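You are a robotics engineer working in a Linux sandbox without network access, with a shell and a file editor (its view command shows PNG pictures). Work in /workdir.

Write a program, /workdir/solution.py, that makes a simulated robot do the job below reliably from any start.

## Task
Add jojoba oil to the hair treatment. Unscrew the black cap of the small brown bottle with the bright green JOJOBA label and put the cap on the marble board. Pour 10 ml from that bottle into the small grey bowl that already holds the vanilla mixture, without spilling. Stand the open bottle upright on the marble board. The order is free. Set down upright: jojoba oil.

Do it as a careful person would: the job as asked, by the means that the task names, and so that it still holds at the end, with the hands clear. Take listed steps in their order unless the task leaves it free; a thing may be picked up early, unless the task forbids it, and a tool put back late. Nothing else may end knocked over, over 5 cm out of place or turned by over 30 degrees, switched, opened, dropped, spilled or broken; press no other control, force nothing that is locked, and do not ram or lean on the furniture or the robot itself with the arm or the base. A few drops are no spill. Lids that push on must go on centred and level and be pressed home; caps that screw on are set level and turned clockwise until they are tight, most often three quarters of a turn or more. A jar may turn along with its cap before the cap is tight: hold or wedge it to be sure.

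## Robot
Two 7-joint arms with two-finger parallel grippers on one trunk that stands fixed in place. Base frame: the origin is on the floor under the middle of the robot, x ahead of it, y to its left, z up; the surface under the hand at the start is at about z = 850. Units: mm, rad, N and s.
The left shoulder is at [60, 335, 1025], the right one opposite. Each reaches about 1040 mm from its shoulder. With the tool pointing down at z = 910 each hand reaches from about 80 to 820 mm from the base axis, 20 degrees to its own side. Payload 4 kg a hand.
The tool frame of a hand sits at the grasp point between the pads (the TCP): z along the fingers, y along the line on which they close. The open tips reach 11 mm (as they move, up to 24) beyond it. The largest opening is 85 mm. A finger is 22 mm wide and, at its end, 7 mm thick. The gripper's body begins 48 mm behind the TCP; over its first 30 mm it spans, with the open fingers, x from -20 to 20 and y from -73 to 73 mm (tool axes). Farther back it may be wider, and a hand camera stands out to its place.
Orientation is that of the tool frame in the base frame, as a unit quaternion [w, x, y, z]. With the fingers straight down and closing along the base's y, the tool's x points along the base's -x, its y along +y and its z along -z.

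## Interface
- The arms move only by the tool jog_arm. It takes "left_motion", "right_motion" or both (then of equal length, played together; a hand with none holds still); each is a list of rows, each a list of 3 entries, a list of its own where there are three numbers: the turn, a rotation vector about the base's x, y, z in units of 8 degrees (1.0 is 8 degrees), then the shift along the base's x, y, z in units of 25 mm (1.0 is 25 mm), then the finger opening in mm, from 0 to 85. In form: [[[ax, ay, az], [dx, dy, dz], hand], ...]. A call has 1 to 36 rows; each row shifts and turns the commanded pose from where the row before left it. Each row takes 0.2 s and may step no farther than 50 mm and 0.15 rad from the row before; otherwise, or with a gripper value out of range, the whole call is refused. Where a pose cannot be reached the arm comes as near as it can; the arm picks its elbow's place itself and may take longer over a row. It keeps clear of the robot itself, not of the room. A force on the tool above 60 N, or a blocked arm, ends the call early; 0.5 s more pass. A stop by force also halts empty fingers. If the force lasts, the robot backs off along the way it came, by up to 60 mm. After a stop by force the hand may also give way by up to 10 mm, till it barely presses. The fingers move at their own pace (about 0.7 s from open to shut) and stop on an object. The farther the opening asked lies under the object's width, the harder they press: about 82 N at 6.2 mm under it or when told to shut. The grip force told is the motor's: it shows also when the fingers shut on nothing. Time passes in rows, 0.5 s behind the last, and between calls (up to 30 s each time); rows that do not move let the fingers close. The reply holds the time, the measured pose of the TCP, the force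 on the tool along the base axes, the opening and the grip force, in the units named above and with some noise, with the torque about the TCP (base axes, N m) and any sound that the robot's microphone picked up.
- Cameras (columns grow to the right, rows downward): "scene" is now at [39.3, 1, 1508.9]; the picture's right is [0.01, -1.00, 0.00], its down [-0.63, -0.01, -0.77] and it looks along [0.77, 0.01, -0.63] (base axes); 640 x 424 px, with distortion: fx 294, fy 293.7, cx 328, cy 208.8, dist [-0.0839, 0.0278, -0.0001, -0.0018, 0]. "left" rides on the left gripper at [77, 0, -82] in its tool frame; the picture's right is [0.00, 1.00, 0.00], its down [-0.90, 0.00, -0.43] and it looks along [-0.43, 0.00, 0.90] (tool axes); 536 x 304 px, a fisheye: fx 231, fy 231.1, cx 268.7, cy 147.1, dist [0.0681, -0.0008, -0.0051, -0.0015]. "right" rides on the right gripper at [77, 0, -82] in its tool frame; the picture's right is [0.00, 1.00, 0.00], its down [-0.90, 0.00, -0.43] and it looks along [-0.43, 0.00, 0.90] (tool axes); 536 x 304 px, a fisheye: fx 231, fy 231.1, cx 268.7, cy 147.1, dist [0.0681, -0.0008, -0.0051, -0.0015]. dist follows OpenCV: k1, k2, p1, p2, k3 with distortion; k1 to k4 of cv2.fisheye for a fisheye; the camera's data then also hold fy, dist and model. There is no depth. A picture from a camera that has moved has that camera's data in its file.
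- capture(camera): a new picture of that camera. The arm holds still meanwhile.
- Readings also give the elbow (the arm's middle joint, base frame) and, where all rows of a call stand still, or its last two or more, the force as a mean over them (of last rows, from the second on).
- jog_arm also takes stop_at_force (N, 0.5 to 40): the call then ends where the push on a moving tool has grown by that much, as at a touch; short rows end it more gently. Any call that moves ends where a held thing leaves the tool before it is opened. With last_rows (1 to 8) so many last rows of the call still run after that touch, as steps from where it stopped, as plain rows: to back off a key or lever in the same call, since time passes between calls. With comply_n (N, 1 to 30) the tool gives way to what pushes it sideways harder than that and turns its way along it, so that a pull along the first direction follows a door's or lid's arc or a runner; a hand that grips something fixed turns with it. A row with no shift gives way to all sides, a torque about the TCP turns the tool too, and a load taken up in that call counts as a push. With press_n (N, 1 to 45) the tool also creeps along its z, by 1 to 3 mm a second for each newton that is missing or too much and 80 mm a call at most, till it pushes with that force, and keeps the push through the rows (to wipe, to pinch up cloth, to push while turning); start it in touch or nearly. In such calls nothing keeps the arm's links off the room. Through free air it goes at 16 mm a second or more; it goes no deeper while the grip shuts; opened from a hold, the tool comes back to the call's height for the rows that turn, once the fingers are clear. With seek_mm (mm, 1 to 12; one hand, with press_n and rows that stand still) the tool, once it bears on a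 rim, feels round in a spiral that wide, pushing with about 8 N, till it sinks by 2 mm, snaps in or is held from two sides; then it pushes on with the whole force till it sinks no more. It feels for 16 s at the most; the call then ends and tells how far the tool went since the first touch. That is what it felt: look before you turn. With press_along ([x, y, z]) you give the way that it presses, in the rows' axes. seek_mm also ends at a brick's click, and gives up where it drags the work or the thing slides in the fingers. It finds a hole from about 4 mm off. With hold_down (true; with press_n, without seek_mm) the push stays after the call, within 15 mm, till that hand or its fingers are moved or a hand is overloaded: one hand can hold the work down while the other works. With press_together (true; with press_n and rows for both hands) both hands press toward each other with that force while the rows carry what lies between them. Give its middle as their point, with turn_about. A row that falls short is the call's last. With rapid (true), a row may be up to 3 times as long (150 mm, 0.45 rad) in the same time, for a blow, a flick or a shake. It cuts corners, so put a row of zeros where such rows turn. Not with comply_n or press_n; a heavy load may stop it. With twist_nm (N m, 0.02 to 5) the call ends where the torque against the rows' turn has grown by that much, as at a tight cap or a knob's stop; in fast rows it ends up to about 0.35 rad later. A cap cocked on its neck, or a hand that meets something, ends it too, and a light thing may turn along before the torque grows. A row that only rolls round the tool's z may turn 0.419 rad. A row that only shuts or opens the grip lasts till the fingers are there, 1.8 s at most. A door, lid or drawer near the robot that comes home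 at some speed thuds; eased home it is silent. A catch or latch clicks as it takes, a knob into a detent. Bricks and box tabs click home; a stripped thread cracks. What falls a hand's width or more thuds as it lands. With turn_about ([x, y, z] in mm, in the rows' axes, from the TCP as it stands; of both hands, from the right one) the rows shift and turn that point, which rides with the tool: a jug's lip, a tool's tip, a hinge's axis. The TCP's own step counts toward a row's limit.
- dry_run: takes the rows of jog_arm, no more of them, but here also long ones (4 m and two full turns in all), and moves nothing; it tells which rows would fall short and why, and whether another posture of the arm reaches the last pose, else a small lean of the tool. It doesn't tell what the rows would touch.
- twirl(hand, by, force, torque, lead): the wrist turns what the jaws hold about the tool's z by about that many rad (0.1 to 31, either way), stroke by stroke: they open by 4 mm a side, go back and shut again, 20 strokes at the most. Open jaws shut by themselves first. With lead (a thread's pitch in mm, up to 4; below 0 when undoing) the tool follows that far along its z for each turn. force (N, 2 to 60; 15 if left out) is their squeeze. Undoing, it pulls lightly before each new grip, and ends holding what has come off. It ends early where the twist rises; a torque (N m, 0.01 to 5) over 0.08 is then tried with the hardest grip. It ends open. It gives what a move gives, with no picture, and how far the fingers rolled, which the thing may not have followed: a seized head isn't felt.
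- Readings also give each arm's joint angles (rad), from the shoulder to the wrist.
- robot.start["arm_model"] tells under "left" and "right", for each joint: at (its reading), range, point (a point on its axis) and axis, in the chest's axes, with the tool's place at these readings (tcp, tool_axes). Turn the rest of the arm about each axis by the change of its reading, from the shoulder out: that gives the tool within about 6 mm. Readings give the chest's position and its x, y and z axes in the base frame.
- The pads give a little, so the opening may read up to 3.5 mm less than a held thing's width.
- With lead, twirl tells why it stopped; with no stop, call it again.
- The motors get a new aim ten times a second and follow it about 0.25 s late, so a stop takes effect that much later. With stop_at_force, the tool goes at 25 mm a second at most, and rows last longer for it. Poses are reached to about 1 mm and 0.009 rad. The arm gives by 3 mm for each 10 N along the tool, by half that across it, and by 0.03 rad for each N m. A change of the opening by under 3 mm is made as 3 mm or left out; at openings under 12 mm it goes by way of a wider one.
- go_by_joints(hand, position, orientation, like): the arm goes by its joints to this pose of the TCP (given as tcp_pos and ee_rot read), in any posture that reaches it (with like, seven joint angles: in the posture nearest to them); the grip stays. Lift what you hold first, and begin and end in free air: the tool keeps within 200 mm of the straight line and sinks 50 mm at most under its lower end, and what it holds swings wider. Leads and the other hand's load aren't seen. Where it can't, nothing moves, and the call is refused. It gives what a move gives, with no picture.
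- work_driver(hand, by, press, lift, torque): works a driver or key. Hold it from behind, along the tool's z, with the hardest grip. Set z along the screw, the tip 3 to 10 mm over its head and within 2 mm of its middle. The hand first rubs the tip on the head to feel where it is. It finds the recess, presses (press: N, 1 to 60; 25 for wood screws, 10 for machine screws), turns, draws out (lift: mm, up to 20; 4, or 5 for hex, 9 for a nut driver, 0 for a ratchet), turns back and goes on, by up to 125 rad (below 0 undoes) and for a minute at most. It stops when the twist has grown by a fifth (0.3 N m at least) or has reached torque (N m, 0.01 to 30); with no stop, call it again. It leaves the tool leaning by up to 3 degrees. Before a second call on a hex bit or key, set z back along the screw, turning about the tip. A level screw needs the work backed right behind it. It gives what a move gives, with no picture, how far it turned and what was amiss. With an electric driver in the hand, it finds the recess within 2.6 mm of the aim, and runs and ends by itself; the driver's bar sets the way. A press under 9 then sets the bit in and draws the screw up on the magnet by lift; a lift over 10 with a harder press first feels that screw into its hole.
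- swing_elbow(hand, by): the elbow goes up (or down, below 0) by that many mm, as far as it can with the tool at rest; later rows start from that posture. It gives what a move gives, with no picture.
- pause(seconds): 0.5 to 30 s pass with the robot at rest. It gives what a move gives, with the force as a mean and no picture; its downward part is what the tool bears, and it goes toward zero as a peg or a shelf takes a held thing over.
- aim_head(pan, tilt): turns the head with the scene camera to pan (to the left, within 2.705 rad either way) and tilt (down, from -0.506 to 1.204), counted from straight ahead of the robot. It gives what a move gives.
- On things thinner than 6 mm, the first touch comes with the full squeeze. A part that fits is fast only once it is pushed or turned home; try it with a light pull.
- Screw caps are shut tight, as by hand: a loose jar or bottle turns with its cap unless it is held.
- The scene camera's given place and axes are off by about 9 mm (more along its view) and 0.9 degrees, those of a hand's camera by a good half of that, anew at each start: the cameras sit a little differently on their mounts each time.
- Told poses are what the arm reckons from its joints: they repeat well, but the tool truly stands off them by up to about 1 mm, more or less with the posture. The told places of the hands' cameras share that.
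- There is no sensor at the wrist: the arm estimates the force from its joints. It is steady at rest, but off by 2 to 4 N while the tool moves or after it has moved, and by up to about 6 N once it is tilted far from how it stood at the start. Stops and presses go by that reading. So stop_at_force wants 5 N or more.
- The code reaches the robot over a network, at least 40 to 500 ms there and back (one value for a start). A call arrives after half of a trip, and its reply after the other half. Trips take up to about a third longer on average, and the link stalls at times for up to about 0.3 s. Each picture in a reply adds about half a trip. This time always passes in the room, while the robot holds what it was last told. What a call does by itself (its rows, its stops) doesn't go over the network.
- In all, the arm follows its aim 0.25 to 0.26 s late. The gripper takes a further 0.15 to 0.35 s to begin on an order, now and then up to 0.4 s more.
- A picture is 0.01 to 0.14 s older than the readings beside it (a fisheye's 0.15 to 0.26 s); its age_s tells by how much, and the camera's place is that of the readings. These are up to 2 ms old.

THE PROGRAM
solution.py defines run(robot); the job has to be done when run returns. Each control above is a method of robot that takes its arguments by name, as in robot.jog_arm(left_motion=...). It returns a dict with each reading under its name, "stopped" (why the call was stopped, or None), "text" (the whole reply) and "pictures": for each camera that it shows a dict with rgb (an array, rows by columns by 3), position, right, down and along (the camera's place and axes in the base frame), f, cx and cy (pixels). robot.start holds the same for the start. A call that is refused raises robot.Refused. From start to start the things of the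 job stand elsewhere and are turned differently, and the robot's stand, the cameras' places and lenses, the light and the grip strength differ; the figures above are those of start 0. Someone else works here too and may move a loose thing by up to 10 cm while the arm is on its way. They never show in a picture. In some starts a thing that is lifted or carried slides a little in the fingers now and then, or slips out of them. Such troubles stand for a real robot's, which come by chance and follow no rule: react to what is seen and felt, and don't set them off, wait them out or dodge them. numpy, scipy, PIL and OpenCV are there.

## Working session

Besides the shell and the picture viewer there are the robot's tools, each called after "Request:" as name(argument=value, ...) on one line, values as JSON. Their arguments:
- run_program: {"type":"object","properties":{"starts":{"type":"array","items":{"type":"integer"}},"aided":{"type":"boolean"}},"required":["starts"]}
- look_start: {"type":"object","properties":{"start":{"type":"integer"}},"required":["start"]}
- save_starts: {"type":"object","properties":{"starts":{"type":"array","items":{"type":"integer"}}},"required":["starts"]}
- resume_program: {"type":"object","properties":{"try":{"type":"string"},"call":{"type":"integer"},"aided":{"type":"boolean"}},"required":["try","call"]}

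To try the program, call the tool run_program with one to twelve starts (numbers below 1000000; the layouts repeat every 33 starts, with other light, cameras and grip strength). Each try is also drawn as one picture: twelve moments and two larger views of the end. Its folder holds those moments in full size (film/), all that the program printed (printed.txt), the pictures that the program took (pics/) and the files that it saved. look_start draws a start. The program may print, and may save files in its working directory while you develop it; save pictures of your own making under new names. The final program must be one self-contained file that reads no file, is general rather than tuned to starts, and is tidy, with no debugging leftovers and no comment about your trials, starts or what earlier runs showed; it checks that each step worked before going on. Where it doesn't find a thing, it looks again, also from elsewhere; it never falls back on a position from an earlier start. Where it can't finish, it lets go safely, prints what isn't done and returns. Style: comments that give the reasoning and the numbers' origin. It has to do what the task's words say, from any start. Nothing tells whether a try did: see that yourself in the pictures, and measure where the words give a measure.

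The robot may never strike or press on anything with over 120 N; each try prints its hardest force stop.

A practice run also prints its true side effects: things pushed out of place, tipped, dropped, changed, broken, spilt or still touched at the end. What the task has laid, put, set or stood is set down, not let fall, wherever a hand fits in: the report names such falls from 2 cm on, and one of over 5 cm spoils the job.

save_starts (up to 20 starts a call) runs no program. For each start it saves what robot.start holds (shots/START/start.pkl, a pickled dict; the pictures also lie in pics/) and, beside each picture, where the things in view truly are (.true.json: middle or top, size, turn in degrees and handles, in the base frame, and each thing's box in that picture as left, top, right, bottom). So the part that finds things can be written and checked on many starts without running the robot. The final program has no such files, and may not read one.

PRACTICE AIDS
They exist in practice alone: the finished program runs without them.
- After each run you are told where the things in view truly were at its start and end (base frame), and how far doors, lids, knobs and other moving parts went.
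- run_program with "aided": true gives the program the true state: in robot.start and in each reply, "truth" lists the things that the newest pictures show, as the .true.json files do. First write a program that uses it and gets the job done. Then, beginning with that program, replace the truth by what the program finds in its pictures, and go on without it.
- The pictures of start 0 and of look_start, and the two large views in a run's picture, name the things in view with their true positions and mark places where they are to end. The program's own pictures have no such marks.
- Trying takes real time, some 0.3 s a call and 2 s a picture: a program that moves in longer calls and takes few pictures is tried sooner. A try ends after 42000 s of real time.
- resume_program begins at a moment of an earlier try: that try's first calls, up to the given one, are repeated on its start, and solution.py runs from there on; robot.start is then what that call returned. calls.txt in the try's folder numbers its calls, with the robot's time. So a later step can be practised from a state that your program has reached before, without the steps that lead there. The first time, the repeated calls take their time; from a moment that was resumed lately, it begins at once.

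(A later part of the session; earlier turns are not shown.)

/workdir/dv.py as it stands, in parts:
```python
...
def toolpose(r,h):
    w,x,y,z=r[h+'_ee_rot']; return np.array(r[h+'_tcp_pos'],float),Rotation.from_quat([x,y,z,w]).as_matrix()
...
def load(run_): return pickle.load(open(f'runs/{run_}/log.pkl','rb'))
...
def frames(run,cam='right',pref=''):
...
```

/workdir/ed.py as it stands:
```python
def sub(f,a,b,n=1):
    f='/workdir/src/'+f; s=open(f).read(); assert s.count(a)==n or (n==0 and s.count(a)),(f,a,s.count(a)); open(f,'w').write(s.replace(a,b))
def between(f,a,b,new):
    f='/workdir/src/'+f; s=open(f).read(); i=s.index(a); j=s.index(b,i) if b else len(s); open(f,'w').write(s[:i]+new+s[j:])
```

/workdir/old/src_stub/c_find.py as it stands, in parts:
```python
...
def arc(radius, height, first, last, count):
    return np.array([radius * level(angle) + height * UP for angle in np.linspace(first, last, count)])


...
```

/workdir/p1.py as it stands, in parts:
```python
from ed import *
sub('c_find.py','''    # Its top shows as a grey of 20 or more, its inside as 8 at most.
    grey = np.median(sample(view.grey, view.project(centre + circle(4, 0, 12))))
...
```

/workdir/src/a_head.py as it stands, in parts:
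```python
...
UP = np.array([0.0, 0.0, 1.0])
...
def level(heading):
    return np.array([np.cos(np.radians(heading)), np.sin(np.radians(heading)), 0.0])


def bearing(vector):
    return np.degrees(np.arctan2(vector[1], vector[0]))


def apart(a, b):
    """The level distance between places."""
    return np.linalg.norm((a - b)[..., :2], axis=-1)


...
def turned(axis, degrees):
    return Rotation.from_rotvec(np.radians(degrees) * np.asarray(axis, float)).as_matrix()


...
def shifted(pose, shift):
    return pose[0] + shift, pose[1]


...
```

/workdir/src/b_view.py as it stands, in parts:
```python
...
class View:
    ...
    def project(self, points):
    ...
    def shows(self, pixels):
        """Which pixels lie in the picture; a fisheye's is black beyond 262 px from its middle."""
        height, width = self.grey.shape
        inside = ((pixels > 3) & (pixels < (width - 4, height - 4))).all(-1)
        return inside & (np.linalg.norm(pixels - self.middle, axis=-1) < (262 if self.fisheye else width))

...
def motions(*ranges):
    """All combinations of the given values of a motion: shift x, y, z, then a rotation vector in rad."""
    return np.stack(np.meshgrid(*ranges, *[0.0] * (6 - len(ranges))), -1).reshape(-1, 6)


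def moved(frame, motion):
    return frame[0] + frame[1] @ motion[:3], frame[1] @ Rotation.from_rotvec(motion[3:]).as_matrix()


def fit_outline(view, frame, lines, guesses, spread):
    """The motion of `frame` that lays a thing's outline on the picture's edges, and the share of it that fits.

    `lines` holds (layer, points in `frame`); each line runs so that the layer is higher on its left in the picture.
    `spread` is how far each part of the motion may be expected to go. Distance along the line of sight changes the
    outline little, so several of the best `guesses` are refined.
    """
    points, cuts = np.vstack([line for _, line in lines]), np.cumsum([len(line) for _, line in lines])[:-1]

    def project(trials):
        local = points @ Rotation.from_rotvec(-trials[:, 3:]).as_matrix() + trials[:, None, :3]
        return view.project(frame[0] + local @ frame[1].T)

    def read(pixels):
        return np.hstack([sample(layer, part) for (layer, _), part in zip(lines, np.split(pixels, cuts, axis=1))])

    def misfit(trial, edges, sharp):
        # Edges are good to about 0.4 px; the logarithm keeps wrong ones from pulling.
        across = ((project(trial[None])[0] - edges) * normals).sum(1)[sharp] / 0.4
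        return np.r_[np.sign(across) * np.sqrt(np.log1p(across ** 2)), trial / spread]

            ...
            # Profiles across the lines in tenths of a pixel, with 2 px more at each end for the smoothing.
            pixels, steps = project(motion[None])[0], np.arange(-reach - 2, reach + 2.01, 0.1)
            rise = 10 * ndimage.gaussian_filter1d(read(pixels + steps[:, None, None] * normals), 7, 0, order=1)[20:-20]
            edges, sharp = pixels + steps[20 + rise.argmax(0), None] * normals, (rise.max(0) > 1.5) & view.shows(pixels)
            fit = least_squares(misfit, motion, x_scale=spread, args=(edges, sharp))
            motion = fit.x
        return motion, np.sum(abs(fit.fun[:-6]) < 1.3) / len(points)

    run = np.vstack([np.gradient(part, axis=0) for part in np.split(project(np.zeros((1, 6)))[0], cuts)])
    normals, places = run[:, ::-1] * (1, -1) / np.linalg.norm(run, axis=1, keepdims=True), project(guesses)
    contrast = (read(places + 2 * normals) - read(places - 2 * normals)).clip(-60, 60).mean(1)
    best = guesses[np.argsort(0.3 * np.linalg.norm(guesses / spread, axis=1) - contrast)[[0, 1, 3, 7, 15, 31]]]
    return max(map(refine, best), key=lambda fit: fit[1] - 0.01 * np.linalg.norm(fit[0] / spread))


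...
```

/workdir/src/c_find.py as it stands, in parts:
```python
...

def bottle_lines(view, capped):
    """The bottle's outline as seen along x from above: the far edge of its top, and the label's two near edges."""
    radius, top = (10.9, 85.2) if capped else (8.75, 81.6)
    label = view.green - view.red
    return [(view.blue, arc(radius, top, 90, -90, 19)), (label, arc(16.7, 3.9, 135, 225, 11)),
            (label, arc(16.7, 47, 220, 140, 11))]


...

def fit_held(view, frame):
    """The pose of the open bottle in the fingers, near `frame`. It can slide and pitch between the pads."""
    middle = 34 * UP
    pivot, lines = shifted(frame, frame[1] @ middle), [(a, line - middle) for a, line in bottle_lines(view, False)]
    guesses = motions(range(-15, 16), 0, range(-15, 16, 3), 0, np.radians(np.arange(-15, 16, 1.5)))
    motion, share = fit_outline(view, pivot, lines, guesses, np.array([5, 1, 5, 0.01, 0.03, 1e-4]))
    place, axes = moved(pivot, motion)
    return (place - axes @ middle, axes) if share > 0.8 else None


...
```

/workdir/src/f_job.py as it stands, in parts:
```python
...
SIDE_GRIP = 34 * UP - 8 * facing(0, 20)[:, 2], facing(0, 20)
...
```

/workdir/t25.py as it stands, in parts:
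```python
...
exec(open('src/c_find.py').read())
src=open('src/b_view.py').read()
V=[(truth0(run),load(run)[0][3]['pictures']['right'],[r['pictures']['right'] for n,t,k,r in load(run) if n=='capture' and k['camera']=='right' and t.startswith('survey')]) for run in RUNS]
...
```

```bash
cd /workdir && cat > t54.py <<'EOF'
from dv import *
import sys
for r in [r for r in sorted(os.listdir('runs')) if r[:3] in sys.argv[1:]]:
    N=pickle.load(open(f'runs/{r}/notes.pkl','rb')); L=load(r); H=[n for n in N if n[1]=='fit_held']
    if not H: continue
    G=[n for n in N if n[1]=='note_grip']; g0=G[0][2] if G and G[0][0]<25 else SIDE_GRIP; D=[]
    for n in H:
        if n[2] is None: continue
        p,R=toolpose([x[3] for x in L[:n[0]] if 'right_tcp_pos' in x[3]][-1],'right'); A=R@g0[1].T; foot=p-A@g0[0]
        D.append([*((n[2][0]+34*n[2][1][:,2]-foot-34*A[:,2])@A),Rotation.from_matrix(A.T@n[2][1]).as_rotvec(degrees=True)[1]])
    td=[x[3]['right_tcp_pos'][2] for x in L if x[1].endswith('put_bottle>touch_down')]; D=np.array(D).reshape(-1,4)
    f=lambda a:'/'.join(f'{x:.1f}' for x in a)
    print(r[-2:],f'{len(D)}/{len(H)}', 'first',f(D[0]) if len(D) else '', 'rest-first lo',f((D-D[0]).min(0)) if len(D) else '','hi',f((D-D[0]).max(0)) if len(D) else '','td',f(np.array(td[1:])-904.7))
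EOF
python t54.py 022 023
```

```text
57 16/18 first 0.2/-0.2/-0.3/-0.0 rest-first lo -0.0/-0.5/-1.9/-0.2 hi 1.1/1.0/0.0/1.2 td -0.5
58 18/18 first -0.1/0.2/0.2/-0.0 rest-first lo -6.7/0.0/-1.6/0.0 hi 0.0/1.4/0.0/4.0 td 0.6
59 18/18 first -0.5/-0.2/-0.2/-0.0 rest-first lo -0.6/-1.1/-0.8/-0.5 hi 0.2/0.1/0.2/0.3 td 1.1
60 5/5 first 0.3/0.5/0.2/-0.4 rest-first lo 0.0/-0.2/-0.1/-0.1 hi 0.2/0.0/0.0/0.0 td 
61 20/20 first 0.3/-0.0/-0.6/-0.3 rest-first lo -0.5/-0.5/-2.1/-0.1 hi 0.3/0.4/0.0/2.0 td 0.3
62 19/19 first -0.2/0.1/1.0/-0.4 rest-first lo -0.5/-0.9/-2.5/0.0 hi 1.6/0.4/0.0/1.9 td 0.3
63 19/19 first -0.6/0.1/0.3/-0.6 rest-first lo 0.0/-0.2/-2.6/0.0 hi 2.3/1.8/0.1/2.3 td 0.3
64 21/21 first -0.2/-0.9/0.2/-0.1 rest-first lo -3.9/-0.2/-1.7/-0.4 hi 0.0/1.4/1.0/1.2 td 1.1
65 20/20 first 0.5/0.0/-1.8/0.1 rest-first lo -0.3/-0.2/-0.6/-0.2 hi 0.5/1.3/0.4/0.2 td 1.8
60 20/20 first 0.9/0.1/-1.3/0.4 rest-first lo -1.1/-0.2/0.0/-1.1 hi 0.0/0.6/1.3/0.0 td 0.1
67 19/20 first 0.3/-0.8/-0.7/-0.6 rest-first lo -0.7/-1.0/-3.1/-0.2 hi 0.5/0.6/0.5/1.6 td 0.8
68 20/20 first -0.1/-0.3/0.7/-0.6 rest-first lo -0.8/-0.2/-2.9/-0.1 hi 0.6/0.8/0.3/1.9 td 0.3
69 20/20 first 0.1/-0.4/-1.6/-0.4 rest-first lo 0.0/-0.4/-1.2/0.0 hi 0.9/0.9/0.0/1.3 td 0.7
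70 19/20 first 0.1/-0.2/0.1/-0.3 rest-first lo -0.3/-1.2/-1.4/-0.0 hi 0.5/0.3/0.2/1.2 td 0.9
71 20/20 first 0.1/-0.1/2.4/-0.3 rest-first lo -9.1/-1.0/-5.7/-0.4 hi 0.0/0.6/0.0/2.8 td 0.4
72 20/20 first 0.4/0.0/-0.7/-0.2 rest-first lo -5.9/-0.7/-2.7/0.0 hi 0.0/0.5/0.0/3.5 td 1.5
74 19/19 first -0.1/0.2/-0.1/-0.3 rest-first lo -0.3/-0.1/-1.3/-0.1 hi 0.6/1.5/0.1/0.6 td 0.8
75 19/19 first -0.0/-0.4/0.4/-0.3 rest-first lo -0.7/-0.7/-2.1/0.0 hi 0.5/0.4/0.0/0.9 td -1.1
76 19/19 first -0.5/-0.2/0.1/-0.5 rest-first lo -0.2/-0.3/-1.7/0.0 hi 0.7/0.9/0.0/0.5 td 1.1
77 19/19 first -0.9/0.3/1.0/-0.1 rest-first lo -2.2/-0.2/-2.9/-0.4 hi 0.0/0.7/0.0/1.4 td 1.0
```

```bash
cd /workdir && python - <<'EOF'
from ed import *
sub('b_view.py','def fit_outline(view, frame, lines, guesses, spread):','def fit_outline(view, frame, lines, guesses, spread, within=0.85):')
sub('b_view.py','''lays a thing's outline on the picture's edges, and the share of it that fits.''','''lays a thing's outline on the picture's edges, and the share `within` px of them.''')
between('b_view.py','    def misfit(trial, edges, sharp):','    run = np.vstack','''    def across(trial, edges, sharp):
        return ((project(trial[None])[0] - edges) * normals).sum(1)[sharp]

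    def misfit(trial, edges, sharp):
        # Edges are good to about 0.4 px; the logarithm keeps wrong ones from pulling.
        off = across(trial, edges, sharp) / 0.4
        return np.r_[np.sign(off) * np.sqrt(np.log1p(off ** 2)), trial / spread]

    def refine(motion):
        for reach in (4, 2):
            # Profiles across the lines in tenths of a pixel, with 2 px more at each end for the smoothing.
            pixels, steps = project(motion[None])[0], np.arange(-reach - 2, reach + 2.01, 0.1)
            profiles = read(pixels + steps[:, None, None] * normals)
            rise = 10 * ndimage.gaussian_filter1d(profiles, 7, 0, order=1)[20:-20]
            edges = pixels + steps[20 + rise.argmax(0), None] * normals
            sharp = (rise.max(0) > 1.5) & view.shows(pixels)
            motion = least_squares(misfit, motion, x_scale=spread, args=(edges, sharp)).x
        return motion, np.sum(abs(across(motion, edges, sharp)) < within) / len(points)

''')
between('c_find.py','def bottle_lines(view, capped):','def fit_held(','''def bottle_lines(view, top, capped):
    """The outline as seen along x from above: the top's far edge in the layer `top`, and the label's near edges."""
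    radius, height = (11.0, 85.2) if capped else (8.75, 81.6)
    label = view.green - view.red
    return [(top, arc(radius, height, 90, -90, 19)), (label, arc(16.7, 3.9, 135, 225, 11)),
            (label, arc(16.7, 47, 220, 140, 11))]


def fit_standing(view, foot, capped):
    """The exact foot of the bottle that stands within 20 mm of `foot`; None if no upright bottle shows there.

    Blur eats into a dark thing on a white ground, except in linear light. With the height fixed, what is left of the
    camera's errors can't be fitted away; that is up to 1.5 px.
    """
    frame, lines = (foot, turned(UP, bearing(foot - view.place))), bottle_lines(view, view.blue ** 2 / 200, capped)
    guesses, spread = motions(range(-20, 21), range(-12, 13)), np.array([50, 50, 1e-3, 1e-4, 1e-4, 1e-4])
    motion, share = fit_outline(view, frame, lines, guesses, spread, within=1.5)
    return moved(frame, motion)[0] if share > 0.65 else None


''')
sub('c_find.py','''    pivot, lines = shifted(frame, frame[1] @ middle), [(a, line - middle) for a, line in bottle_lines(view, False)]
''','''    pivot = shifted(frame, frame[1] @ middle)
    lines = [(layer, line - middle) for layer, line in bottle_lines(view, view.blue, capped=False)]
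''')
EOF
cat > t55.py <<'EOF'
import dv
from dv import *
import sys
S=[]; fo=dv.fit_outline
def spy(*a,**k):
    r=fo(*a,**k); S.append(r[1]); return r
dv.fit_outline=spy
rng=np.random.default_rng(0)
for r in [r for r in sorted(os.listdir('runs')) if r[:3] in sys.argv[1:]]:
    N=pickle.load(open(f'runs/{r}/notes.pkl','rb')); P=[n[2] for n in N if n[1]=='fit_standing' and n[2] is not None]; J=P[1]
    J=np.array([round(J[0]/50)*50,round((J[1]-30)/50)*50+30,850.]); F=[v for v in frames(r) if 'take_bottle' in v.tag or 'locate_bottle' in v.tag]; pos=[];neg=[];err=[]
    for v in F[:9]:
        cap=v.i<40 or r[-2:]=='73'; T=J if cap else P[-1]
        f=fit_standing(v,T+(5,-4,0),cap); pos.append(S[-1]); err.append(apart(f,T) if f is not None else -1)
        if v.tag.endswith('view_of'):
            for k in range(5): fit_standing(v,T+rng.uniform(50,130)*level(rng.uniform(0,360)),cap); neg.append(S[-1])
            if cap: fit_standing(v,J+(175,260,0),True); fit_standing(v,J+(230,350,0),True); other=S[-2:]
    print(r[-2:],' '.join(f'{p*100:.0f}/{e:.0f}' for p,e in zip(pos,err)),'neg',np.round(sorted(neg)[-2:],2),'other',np.round(other,2))
EOF
(python t55.py 022 > tmp/a.txt 2>&1 & python t55.py 023 > tmp/b.txt 2>&1; wait); cat tmp/a.txt tmp/b.txt
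```

```text
57 98/1 100/0 100/1 100/1 66/5 95/1 neg [0.59 0.59] other [0.27 0.15]
58 100/2 100/1 100/1 100/2 100/0 neg [0.41 0.46] other [0.12 0.  ]
59 100/5 100/2 100/2 100/1 100/0 neg [0.54 0.66] other [0.07 0.  ]
60 100/4 100/2 100/1 100/1 neg [0.39 0.44] other [0.32 0.37]
61 100/1 100/1 100/1 100/1 100/0 neg [0.41 0.44] other [0.24 0.2 ]
62 100/2 100/2 100/2 100/0 100/0 neg [0.44 0.44] other [0.24 0.22]
63 100/3 100/2 98/3 98/3 100/1 neg [0.51 0.56] other [0.24 0.22]
64 100/1 100/0 100/0 93/1 100/0 neg [0.41 0.41] other [0.24 0.17]
65 100/2 100/1 100/0 95/1 90/1 neg [0.34 0.46] other [0.22 0.12]
60 100/4 100/1 100/1 95/1 100/0 neg [0.56 0.63] other [0.27 0.41]
67 100/3 100/1 100/0 98/1 49/-1 neg [0.41 0.68] other [0.54 0.27]
68 100/4 100/2 100/1 100/1 88/0 neg [0.37 0.56] other [0.34 0.37]
69 100/2 100/1 100/1 88/1 100/0 neg [0.56 0.56] other [0.2  0.22]
70 100/4 100/2 100/1 98/2 80/0 neg [0.46 0.71] other [0.24 0.2 ]
71 100/1 100/2 100/2 98/1 100/1 neg [0.44 0.68] other [0.24 0.2 ]
72 100/3 100/1 98/0 100/0 95/0 neg [0.44 0.46] other [0.2  0.02]
73 100/2 100/1 95/0 100/2 90/3 100/1 78/4 95/2 100/1 neg [0.44 0.44] other [0.24 0.12]
74 100/2 100/1 100/0 100/1 100/1 neg [0.39 0.41] other [0.22 0.15]
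75 100/2 100/2 100/2 98/1 83/0 neg [0.56 0.56] other [0.27 0.2 ]
76 100/4 100/2 100/1 100/2 98/0 neg [0.44 0.46] other [0.68 0.17]
77 100/1 98/2 100/1 73/1 100/0 neg [0.46 0.46] other [0.37 0.1 ]
```

```bash
cd /workdir && ls && cat build.sh && wc -l src/*.py
```

```text
__pycache__
base.py
build.sh
calls.py
cam.py
dv.py
ed.py
exp1.py
exp2.py
exp3.py
exp4.py
exp5.py
exp6.py
geo.py
mont.py
notes.py
old
p1.py
pics
runs
shots
show.py
solution.py
src
start0
t1.py
t10.py
t11.py
t12.py
t13.py
t14.py
t15.py
t16.py
t17.py
t18.py
t19.py
t2.py
t20.py
t21.py
t22.py
t23.py
t24.py
t25.py
t26.py
t27.py
t28.py
t29.py
t3.py
t30.py
t31.py
t32.py
t33.py
t34.py
t35.py
t36.py
t37.py
t38.py
t39.py
t4.py
t40.py
t41.py
t42.py
t43.py
t44.py
t45.py
t46.py
t47.py
t48.py
t49.py
t5.py
t50.py
t51.py
t52.py
t53.py
t54.py
t55.py
t6.py
t7.py
t8.py
t9.py
tab.py
tmp
vis.py
#!/bin/bash
# build.sh stub|dev|final
cd /workdir/src
case $1 in
 stub) cat a_head.py b_view.py c_stub.py d_shape.py e_arm.py f_job.py z_dev.py;;
 dev) cat a_head.py b_view.py c_find.py d_shape.py e_arm.py f_job.py z_dev.py $2;;
 final) cat a_head.py b_view.py c_find.py d_shape.py e_arm.py f_job.py;;
esac > ../solution.py
  112 src/a_head.py
  150 src/b_view.py
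  181 src/c_find.py
  137 src/d_shape.py
  114 src/e_arm.py
  518 src/f_job.py
   47 src/x_drop.py
   19 src/x_weigh.py
   48 src/z_dev.py
 1326 total
```

```bash
cd /workdir && cat src/a_head.py src/b_view.py src/c_find.py
```

```text
"""Add 10 ml of jojoba oil to the hair treatment.

The right hand takes the bottle from the side and keeps it until it stands on the board. The left hand unscrews the
cap from above and lays it on the board. The right hand's camera sees both the bottle's mouth and the bowl, so the
dose is set by tilting on from where the oil starts to run, and checked by the size of the puddle.

Lengths are in mm and angles in degrees. A pose is (place, axes), in the base frame. The things' shapes were measured
in calibrated pictures; their places are found anew each time.
"""
import collections
import contextlib
import itertools

import cv2
import numpy as np
from scipy import ndimage, signal
from scipy.optimize import least_squares
from scipy.spatial import KDTree
from scipy.spatial.transform import Rotation

UP = np.array([0.0, 0.0, 1.0])
SHOULDER = {"left": np.array([60.0, 335, 1025]), "right": np.array([60.0, -335, 1025])}

# Heights of the table, the board's top, the bowl's rim and the rim of the funnel that stands in a blue bottle.
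TABLE, BOARD, RIM, FUNNEL_TOP = 850.0, 868.0, 904.0, 1000.0
# The jojoba bottle, from its foot: the mouth's height and inner radius, and the height of the cap's top.
MOUTH, LIP_RADIUS, CAP_TOP = 82.0, 7.0, 85.0
CAP_RADIUS, CAP_HEIGHT = 11.3, 14.0
# The board in its own frame: the corners of its dark and its white half, and the hole in its handle (x, y, radius).
DARK_HALF = np.array([(222, 36), (228, 20), (224, -20), (197, -112), (180, -135), (155, -143), (130, -142),
                      (-100, -65), (-128, -47), (-140, -22)], float)
WHITE_HALF = np.array([(-146, 32), (-205, 43), (-223, 55), (-230, 75), (-222, 100), (-205, 114), (-185, 116),
                       (-160, 108), (-128, 95), (-102, 128), (-82, 140), (-55, 144), (-30, 139), (100, 96), (195, 60)])
BOARD_OUTLINE, BOARD_HOLE = np.vstack([DARK_HALF, WHITE_HALF]), (-189, 78, 20)
BOARD_MIDDLE = (38, -5, 0)  # Without the handle.

DOSE = 10.0
# What runs out for each further degree of tilt, and the puddle for a given amount added (ml, radius, height).
# Both were weighed on the kitchen scale, at 0.9 g to the ml.
ML_PER_DEGREE = 1.1
PUDDLES = np.array([(0, 20.9, 876.5), (2.2, 22.9, 878.0), (5.5, 24.9, 879.8), (8.3, 26.7, 881.1), (11.1, 27.9, 882.3),
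                    (14.4, 29.0, 883.6), (19, 30.0, 885.3)])


class Trouble(Exception):
    """A step did not work out; the job goes on from whatever state that has left."""


# ---------------------------------------------------------------------------------------------------------- geometry

def level(heading):
    return np.array([np.cos(np.radians(heading)), np.sin(np.radians(heading)), 0.0])


def bearing(vector):
    return np.degrees(np.arctan2(vector[1], vector[0]))


def apart(a, b):
    """The level distance between places."""
    return np.linalg.norm((a - b)[..., :2], axis=-1)


def at_height(place, height):
    return np.array([place[0], place[1], height], float)


def turned(axis, degrees):
    return Rotation.from_rotvec(np.radians(degrees) * np.asarray(axis, float)).as_matrix()


def facing(heading, pitch):
    """Tool axes with the fingers toward `heading`, `pitch` below level, closing level, the camera on top."""
    ahead, cos, sin = level(heading), np.cos(np.radians(pitch)), np.sin(np.radians(pitch))
    x, z = ahead * sin + UP * cos, ahead * cos - UP * sin
    return np.c_[x, np.cross(z, x), z]


def shifted(pose, shift):
    return pose[0] + shift, pose[1]


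def along(start, corners, step, turn):
    """Poses after `start` on straight lines through `corners`, at most `step` mm and `turn` degrees apart."""
    poses = []
    for a, b in zip([start, *corners], corners):
        shift, spin = b[0] - a[0], Rotation.from_matrix(b[1] @ a[1].T).as_rotvec()
        count = int(np.ceil(max(np.linalg.norm(shift) / step, np.degrees(np.linalg.norm(spin)) / turn, 1)))
        poses += [(a[0] + shift * part, Rotation.from_rotvec(spin * part).as_matrix() @ a[1])
                  for part in np.arange(1, count + 1) / count]
    return poses


def arc(radius, height, first, last, count):
    angles = np.radians(np.linspace(first, last, count))
    return np.c_[radius * np.cos(angles), radius * np.sin(angles), np.full(count, height)]


def circle(radius, height, count):
    return arc(radius, height, 0, 360, count + 1)[:-1]


def grid(centre, half, cell):
    """A level square of points around `centre`, as rows (y) by columns (x) by 3."""
    steps = cell * np.arange(-(half // cell), half // cell + 1)
    return np.asarray(centre, float) + np.dstack([*np.meshgrid(steps, steps), np.zeros((len(steps),) * 2)])


def filled(polygon, size, cell):
    """The mask of a polygon on a square grid of `size` cells whose middle is the origin."""
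    corners = np.round(polygon[:, :2] / cell + (size - 1) / 2).astype(np.int32)
    return cv2.fillPoly(np.zeros((size, size), np.uint8), [corners], 1) > 0


# ---------------------------------------------------------------------------------------------------------- pictures

# A hand's camera in its tool frame, from the robot's description.
CAMERA_AT = np.array([77.0, 0.0, -82.0])
CAMERA_AXES = np.array([[0, 1, 0], [-0.9026, 0, -0.4305], [-0.4305, 0, 0.9026]]).T


class View:
    """A picture with its camera."""

    def __init__(self, picture, mount=np.zeros(6)):
        rgb = picture["rgb"].astype(np.float32)
        # The brighter half of a picture is the white table; scaling it to 200 takes out exposure and colour cast.
        self.rgb = rgb * 200 / rgb[rgb.mean(2) >= np.median(rgb.mean(2))].mean(0)
        self.red, self.green, self.blue = np.moveaxis(self.rgb, 2, 0)
        self.grey = self.rgb.mean(2)
        self.light = np.log(self.grey + 20)  # Steps in it are the same in shadow; the 20 keeps the grain down.
        self.focal = np.array([picture["f"], picture["fy"]])
        self.middle = np.array([picture["cx"], picture["cy"]])
        self.dist, self.fisheye = np.array(picture["dist"], float), picture["model"] == "fisheye"
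        self.told = np.array(picture["position"], float), np.c_[picture["right"], picture["down"], picture["along"]]
        self.remount(mount)

    def remount(self, mount):
        """Correct the camera's told pose, given the motion by which the room seems to be off in its frame."""
        self.axes = self.told[1] @ Rotation.from_rotvec(-mount[3:]).as_matrix()
        self.place = self.told[0] - self.axes @ mount[:3]
        return self

    def project(self, points):
        # The lens polynomials are held level outside the field of view, where they would fold back into it.
        q, k = (np.asarray(points, float) - self.place) @ self.axes, self.dist
        if self.fisheye:
            off = np.maximum(np.hypot(q[..., 0], q[..., 1]), 1e-9)
            angle = np.arctan2(off, q[..., 2])
            gain = np.polyval([k[3], k[2], k[1], k[0], 1], np.minimum(angle, 1.5) ** 2) * angle / off
        else:
            q = q / np.maximum(q[..., 2:], 1e-3)
            gain = np.polyval([k[4], k[1], k[0], 1], np.minimum(q[..., 0] ** 2 + q[..., 1] ** 2, 4))
        return q[..., :2] * gain[..., None] * self.focal + self.middle

    def on_plane(self, pixels, height):
        undistort = cv2.fisheye.undistortPoints if self.fisheye else cv2.undistortPoints
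        flat = undistort(((pixels - self.middle) / self.focal).reshape(-1, 1, 2), np.eye(3), self.dist)[:, 0]
        rays = np.c_[flat, np.ones(len(flat))] @ self.axes.T
        return self.place + rays * (height - self.place[2]) / np.minimum(rays[:, 2:], -1e-3)

    def shows(self, pixels):
        """Which pixels lie in the picture; a fisheye's is black beyond 262 px from its middle."""
        height, width = self.grey.shape
        inside = ((pixels > 3) & (pixels < (width - 4, height - 4))).all(-1)
        return inside & (np.linalg.norm(pixels - self.middle, axis=-1) < (262 if self.fisheye else width))

    def shows_past_fingers(self, pixels):
        """The open fingers fill the picture's lower corners."""
        across, down = np.moveaxis(pixels - self.middle, -1, 0)
        return self.shows(pixels) & (down < np.where(abs(across) < 65, 115, 25))


def sample(layer, pixels):
    return ndimage.map_coordinates(layer, [pixels[..., 1], pixels[..., 0]], order=1, mode="nearest")


def motions(*ranges):
    """All combinations of the given values of a motion: shift x, y, z, then a rotation vector in rad."""
    return np.stack(np.meshgrid(*ranges, *[0.0] * (6 - len(ranges))), -1).reshape(-1, 6)


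def moved(frame, motion):
    return frame[0] + frame[1] @ motion[:3], frame[1] @ Rotation.from_rotvec(motion[3:]).as_matrix()


def fit_outline(view, frame, lines, guesses, spread, within=0.85):
    """The motion of `frame` that lays a thing's outline on the picture's edges, and the share `within` px of them.

    `lines` holds (layer, points in `frame`); each line runs so that the layer is higher on its left in the picture.
    `spread` is how far each part of the motion may be expected to go. Distance along the line of sight changes the
    outline little, so several of the best `guesses` are refined.
    """
    points, cuts = np.vstack([line for _, line in lines]), np.cumsum([len(line) for _, line in lines])[:-1]

    def project(trials):
        local = points @ Rotation.from_rotvec(-trials[:, 3:]).as_matrix() + trials[:, None, :3]
        return view.project(frame[0] + local @ frame[1].T)

    def read(pixels):
        return np.hstack([sample(layer, part) for (layer, _), part in zip(lines, np.split(pixels, cuts, axis=1))])

    def across(trial, edges, sharp):
        return ((project(trial[None])[0] - edges) * normals).sum(1)[sharp]

    def misfit(trial, edges, sharp):
        # Edges are good to about 0.4 px; the logarithm keeps wrong ones from pulling.
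        off = across(trial, edges, sharp) / 0.4
        return np.r_[np.sign(off) * np.sqrt(np.log1p(off ** 2)), trial / spread]

    def refine(motion):
        for reach in (4, 2):
            # Profiles across the lines in tenths of a pixel, with 2 px more at each end for the smoothing.
            pixels, steps = project(motion[None])[0], np.arange(-reach - 2, reach + 2.01, 0.1)
            profiles = read(pixels + steps[:, None, None] * normals)
            rise = 10 * ndimage.gaussian_filter1d(profiles, 7, 0, order=1)[20:-20]
            edges = pixels + steps[20 + rise.argmax(0), None] * normals
            sharp = (rise.max(0) > 1.5) & view.shows(pixels)
            motion = least_squares(misfit, motion, x_scale=spread, args=(edges, sharp)).x
        return motion, np.sum(abs(across(motion, edges, sharp)) < within) / len(points)

    run = np.vstack([np.gradient(part, axis=0) for part in np.split(project(np.zeros((1, 6)))[0], cuts)])
    normals, places = run[:, ::-1] * (1, -1) / np.linalg.norm(run, axis=1, keepdims=True), project(guesses)
    contrast = (read(places + 2 * normals) - read(places - 2 * normals)).clip(-60, 60).mean(1)
    best = guesses[np.argsort(0.3 * np.linalg.norm(guesses / spread, axis=1) - contrast)[[0, 1, 3, 7, 15, 31]]]
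    return max(map(refine, best), key=lambda fit: fit[1] - 0.01 * np.linalg.norm(fit[0] / spread))


def fit_mount(view):
    """How a hand's camera sits on its mount, from the outline of the wide open fingertips (tool frame)."""
    edges = [((-10.45, 42.6, -22.2), (-10.45, 42.6, 7.8), 12), ((-4.45, 42.6, 10.8), (6, 42.6, 10.8), 8),
             ((9, 44.1, 10.8), (9, 49.25, 10.8), 6), ((9, 50.75, 9.3), (9, 50.75, 6.3), 2)]
    finger = [np.linspace(*edge) for edge in edges]
    both = finger + [line[::-1] * (1, -1, 1) for line in finger]
    lines = [(view.grey, (line - CAMERA_AT) @ CAMERA_AXES) for line in both]
    # The description has the mount off by about 5 mm and 0.008 rad; three times that is searched.
    guesses = motions(range(-15, 16), range(-15, 16), range(-20, 21, 2))
    return fit_outline(view.remount(np.zeros(6)), view.told, lines, guesses, np.repeat([20, 0.008], 3))


def slopes(plan, blur):
    """The gradient of a plan as complex numbers, x + iy."""
    down, across = np.gradient(ndimage.gaussian_filter(plan, blur))
    return across + 1j * down


def edge_field(views, cells, blur, faint):
    """For each view, the edges as they would lie on a level grid: of length 1 where well above `faint`."""
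    for view in views:
        pixels = view.project(cells)
        slope = slopes(sample(view.light, pixels), blur)
        yield view.shows(pixels) * slope / np.hypot(abs(slope), faint)


def match(field, pattern):
    """How well an edge pattern fits at each cell, 1 at best."""
    return signal.correlate(field, pattern / abs(pattern).sum(), "same", "fft").real


def peak(scores, cells):
    best = np.unravel_index(np.argmax(scores), scores.shape)
    return scores[best], cells[best]


# ---------------------------------------------------------------------------------------------------- finding things

# Scores from which the board and a rim count as seen. Other things reach about 0.35 and 0.4 in two views.
BOARD_SHOWS, RING_SHOWS = 0.38, 0.45


def board_pattern(yaw, cell):
    """The board's edges from above. The white half counts little: shadows beside it are as strong as its outline."""
    size, axes = 4 * (2 * (260 // cell) + 1), turned(UP, yaw)[:2, :2]
    hole = circle(BOARD_HOLE[2], 0, 16)[:, :2] + BOARD_HOLE[:2]
    plan = sum(step * filled(polygon @ axes.T, size, cell / 4)
               for polygon, step in ((BOARD_OUTLINE, -0.15), (DARK_HALF, -0.85), (hole, -1.35)))
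    return slopes(cv2.resize(plan, None, fx=0.25, fy=0.25, interpolation=cv2.INTER_AREA), 1)


def find_board(views):
    """Score, centre and turn of the board: roughly over all the table in reach, then finely."""
    centre, yaw, scores = np.array([650.0, 0, BOARD]), 0, []
    for half, cell, turns in ((900, 5, range(0, 360, 4)), (300, 2, np.arange(-3, 3.1, 0.75))):
        cells = grid(centre, half, cell)
        field = sum(edge_field(views, cells, 1, 0.05)) / len(views)
        fits = [(*peak(match(field, board_pattern(yaw + turn, cell)), cells), yaw + turn) for turn in turns]
        score, centre, yaw = max(fits, key=lambda fit: fit[0])
        scores.append(score)
    return scores[0], centre, yaw


def ring_scores(views, cells, inner, outer):
    """How much of a level ring shows around each cell (1.5 mm cells).

    A rim is brighter than its ground here and darker there, so the edges' directions are doubled, which drops
    their sign. Straight edges then score nothing.
    """
    offsets = grid((0, 0, 0), outer + 3, 1.5) @ (1, 1j, 0)
    ring = np.clip(np.minimum(abs(offsets) - inner, outer - abs(offsets)) / 1.5 + 0.5, 0, 1)
    field = sum(edges ** 2 for edges in edge_field(views, cells, 0.5, 0.02)) / len(views)
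    return match(field, ring * np.exp(2j * np.angle(offsets)))


def find_bowl(views, near, reach):
    """Score and place of the bowl, by its rim (radii 35 to 37.5 mm) and by being yellowish inside."""
    cells = grid(at_height(near, RIM - 1), reach + 45, 1.5)
    floor = [view.project(cells - 24 * UP) for view in views]
    yellow = [sample(np.minimum(view.red, view.green) - view.blue, pixels) > 4 for view, pixels in zip(views, floor)]
    filled_in = ndimage.uniform_filter(np.max(yellow, 0).astype(float), 21).clip(0, 0.25) * 4
    return peak(ring_scores(views, cells, 34, 38) * (0.6 + 0.4 * filled_in) * (apart(cells, near) <= reach), cells)


def find_funnel(views, near, reach):
    """Score and place of the funnel, by its rim (radii 31 to 35 mm) and the blue bottle under it."""
    cells = grid(at_height(near, FUNNEL_TOP - 1), reach + 45, 1.5)
    blue = np.max([np.mean([sample((view.blue + 20) / (view.green + 20), view.project(cells - depth * UP)) > 1.3
                            for depth in (90, 105, 120)], 0) for view in views], 0)
    scores = 0.8 * ring_scores(views, cells, 31, 35.5) + 0.3 * ndimage.uniform_filter(blue, 13)
    return peak(scores * (apart(cells, near) <= reach), cells)


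def follow(find, view, place):
    """Where a round thing is now: at `place` if it shows there, else where it shows beyond doubt; or None."""
    for reach, enough in ((12, RING_SHOWS), (130, RING_SHOWS + 0.2)):
        score, found = find([view], place, reach)
        if score > enough:
            return found
    return None


def spot_label(view, base):
    """Rough foot of the jojoba bottle on a surface at height `base`, from its green label; or None."""
    red, green, blue = (np.log(ndimage.gaussian_filter(layer, 0.7) + 20) for layer in (view.red, view.green, view.blue))
    mask = (green - (red + blue) / 2 > 0.17) & (green - red > 0.06)
    blobs, count = ndimage.label(ndimage.binary_dilation(mask, iterations=3))
    # The label shows 170 mm2 of green or more, the print on other labels up to 135.
    foot, largest = None, 150
    for blob in range(1, count + 1):
        pixels = np.argwhere(mask & (blobs == blob))[:, ::-1]
        front = view.on_plane(pixels.mean(0), base + 24)[0]
        area = len(pixels) * (np.linalg.norm(front - view.place) / view.focal[0]) ** 2
        if area > largest and apart(front, SHOULDER["right"]) < 1100:
            foot, largest = at_height(front + 12 * level(bearing(front - view.place)), base), area
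    return foot


def bottle_lines(view, top, capped):
    """The outline as seen along x from above: the top's far edge in the layer `top`, and the label's near edges."""
    radius, height = (11.0, 85.2) if capped else (8.75, 81.6)
    label = view.green - view.red
    return [(top, arc(radius, height, 90, -90, 19)), (label, arc(16.7, 3.9, 135, 225, 11)),
            (label, arc(16.7, 47, 220, 140, 11))]


def fit_standing(view, foot, capped):
    """The exact foot of the bottle that stands within 20 mm of `foot`; None if no upright bottle shows there.

    Blur eats into a dark thing on a white ground, except in linear light. With the height fixed, what is left of the
    camera's errors can't be fitted away; that is up to 1.5 px.
    """
    frame, lines = (foot, turned(UP, bearing(foot - view.place))), bottle_lines(view, view.blue ** 2 / 200, capped)
    guesses, spread = motions(range(-20, 21), range(-12, 13)), np.array([50, 50, 1e-3, 1e-4, 1e-4, 1e-4])
    motion, share = fit_outline(view, frame, lines, guesses, spread, within=1.5)
    return moved(frame, motion)[0] if share > 0.65 else None


def fit_held(view, frame):
    """The pose of the open bottle in the fingers, near `frame`. It can slide and pitch between the pads."""
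    middle = 34 * UP
    pivot = shifted(frame, frame[1] @ middle)
    lines = [(layer, line - middle) for layer, line in bottle_lines(view, view.blue, capped=False)]
    guesses = motions(range(-15, 16), 0, range(-15, 16, 3), 0, np.radians(np.arange(-15, 16, 1.5)))
    motion, share = fit_outline(view, pivot, lines, guesses, np.array([5, 1, 5, 0.01, 0.03, 1e-4]))
    place, axes = moved(pivot, motion)
    return (place - axes @ middle, axes) if share > 0.8 else None


def is_capped(view, foot):
    """Whether the neck is black; the bare glass is amber, with twice as much red as blue."""
    pixels = view.project(foot + np.vstack([circle(5, height, 12) for height in (76, 79, 82)]))
    return np.median((sample(view.red, pixels) + 20) / (sample(view.blue, pixels) + 20)) < 1.4


# The loose cap: where it lies, whether open side down, and the bearing of its axis if that is level.
Cap = collections.namedtuple("Cap", "foot upright axis")


def black_spots(view, cells):
    """How much darker than its ground on at least three sides a black patch 22 mm across is (2 mm cells)."""
    pixels, radii = view.project(cells), apart(grid((0, 0, 0), 22, 2), 0)
    light = sample(view.light, pixels)
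    core = ndimage.percentile_filter(light, 80, footprint=radii <= 7)
    ground = ndimage.percentile_filter(light, 25, footprint=abs(radii - 20) <= 1)
    return (ground - core).clip(0) * (core < np.log(55 + 20)) * view.shows_past_fingers(pixels)


def find_cap(views, near, reach, board, tall_things):
    """The foot of the loose cap on the board or the table, or None. It has to show there in all the views."""
    fits = []
    for base in (BOARD, TABLE):
        cells = grid(at_height(near, base + CAP_HEIGHT / 2), reach + 24, 2)
        bare = (board.read(board.from_clutter, cells) > 6) & ((board.margin(cells) > 0) == (base == BOARD))
        hidden = np.any([thing.hides(view.place, cells) for thing in tall_things for view in views], 0)
        scores = np.min([black_spots(view, cells) for view in views], 0) * bare * ~hidden * (apart(cells, near) <= reach)
        score, best = peak(scores, cells)
        fits.append((score, at_height(cells[(scores >= 0.7 * score) & (apart(cells, best) < 15)].mean(0), base)))
    score, foot = max(fits, key=lambda fit: fit[0])
    return foot if score > 0.35 else None  # It scores 0.6 on the dark marble and 1.3 on white.


def fit_cap(view, foot):
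    """The cap seen from straight above: a disc, or a rectangle if it lies on its side."""
    centres, rays = grid(foot + 9 * UP, 6, 1).reshape(-1, 1, 3), circle(1, 0, 36)
    outlines = {axis: 1 / np.maximum(abs(rays @ level(axis)) * 2 / CAP_HEIGHT, abs(rays @ level(axis + 90)) / CAP_RADIUS)
                for axis in range(0, 180, 6)} | {None: np.full(len(rays), CAP_RADIUS)}
    fits = []
    for axis, radii in outlines.items():
        inner, outer = (sample(view.light, view.project(centres + rays * (radii[:, None] + off))) for off in (-2, 2))
        fits.append((*peak((outer - inner).clip(max=1).mean(1), centres[:, 0]), axis))
    _, centre, axis = max(fits, key=lambda fit: fit[0])
    # Its top shows as a grey of 16 to 29, its inside as 4 at most.
    grey = np.median(sample(view.grey, view.project(centre + circle(4, 0, 12))))
    return Cap(at_height(centre, foot[2]), axis is None and grey > 9, axis)


def is_wet(view, bowl):
    """Whether oil has reached the bowl. It turns the pale mixture (blue 0.8 of red and green) amber (0.3)."""
    pixels = view.project(at_height(bowl, 878) + np.vstack([circle(radius, 0, 24) for radius in (6, 10, 14, 17)]))
    blueness = 2 * (sample(view.blue, pixels) + 3) / (sample(view.red + view.green, pixels) + 6)
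    return np.mean(blueness < 0.5) > 0.25  # The rest may be glare.


def measure_oil(view, bowl):
    """The ml of oil in the bowl, from the size of the circle at which the puddle's yellow ends."""
    amounts = np.arange(0, 19, 0.2)
    puddles = np.c_[np.interp(amounts, PUDDLES[:, 0], PUDDLES[:, 1]), np.interp(amounts, PUDDLES[:, 0], PUDDLES[:, 2])]
    inner, outer = (np.array([circle(radius + off, height, 48) for radius, height in puddles]) for off in (-1, 1))
    # The near wall hides a part of the edge. The rest is sought around each centre within 3 mm.
    seen = apart(view.on_plane(view.project(at_height(bowl, 0) + outer[len(amounts) // 2]), RIM), bowl) < 33
    centres = grid(at_height(bowl, 0), 3, 0.5).reshape(-1, 1, 1, 3)
    yellow = (view.red + view.green) / 2 - view.blue
    step = sample(yellow, view.project(centres + inner[:, seen])) - sample(yellow, view.project(centres + outer[:, seen]))
    return amounts[step.clip(-20, 20).mean(2).max(0).argmax()]
```

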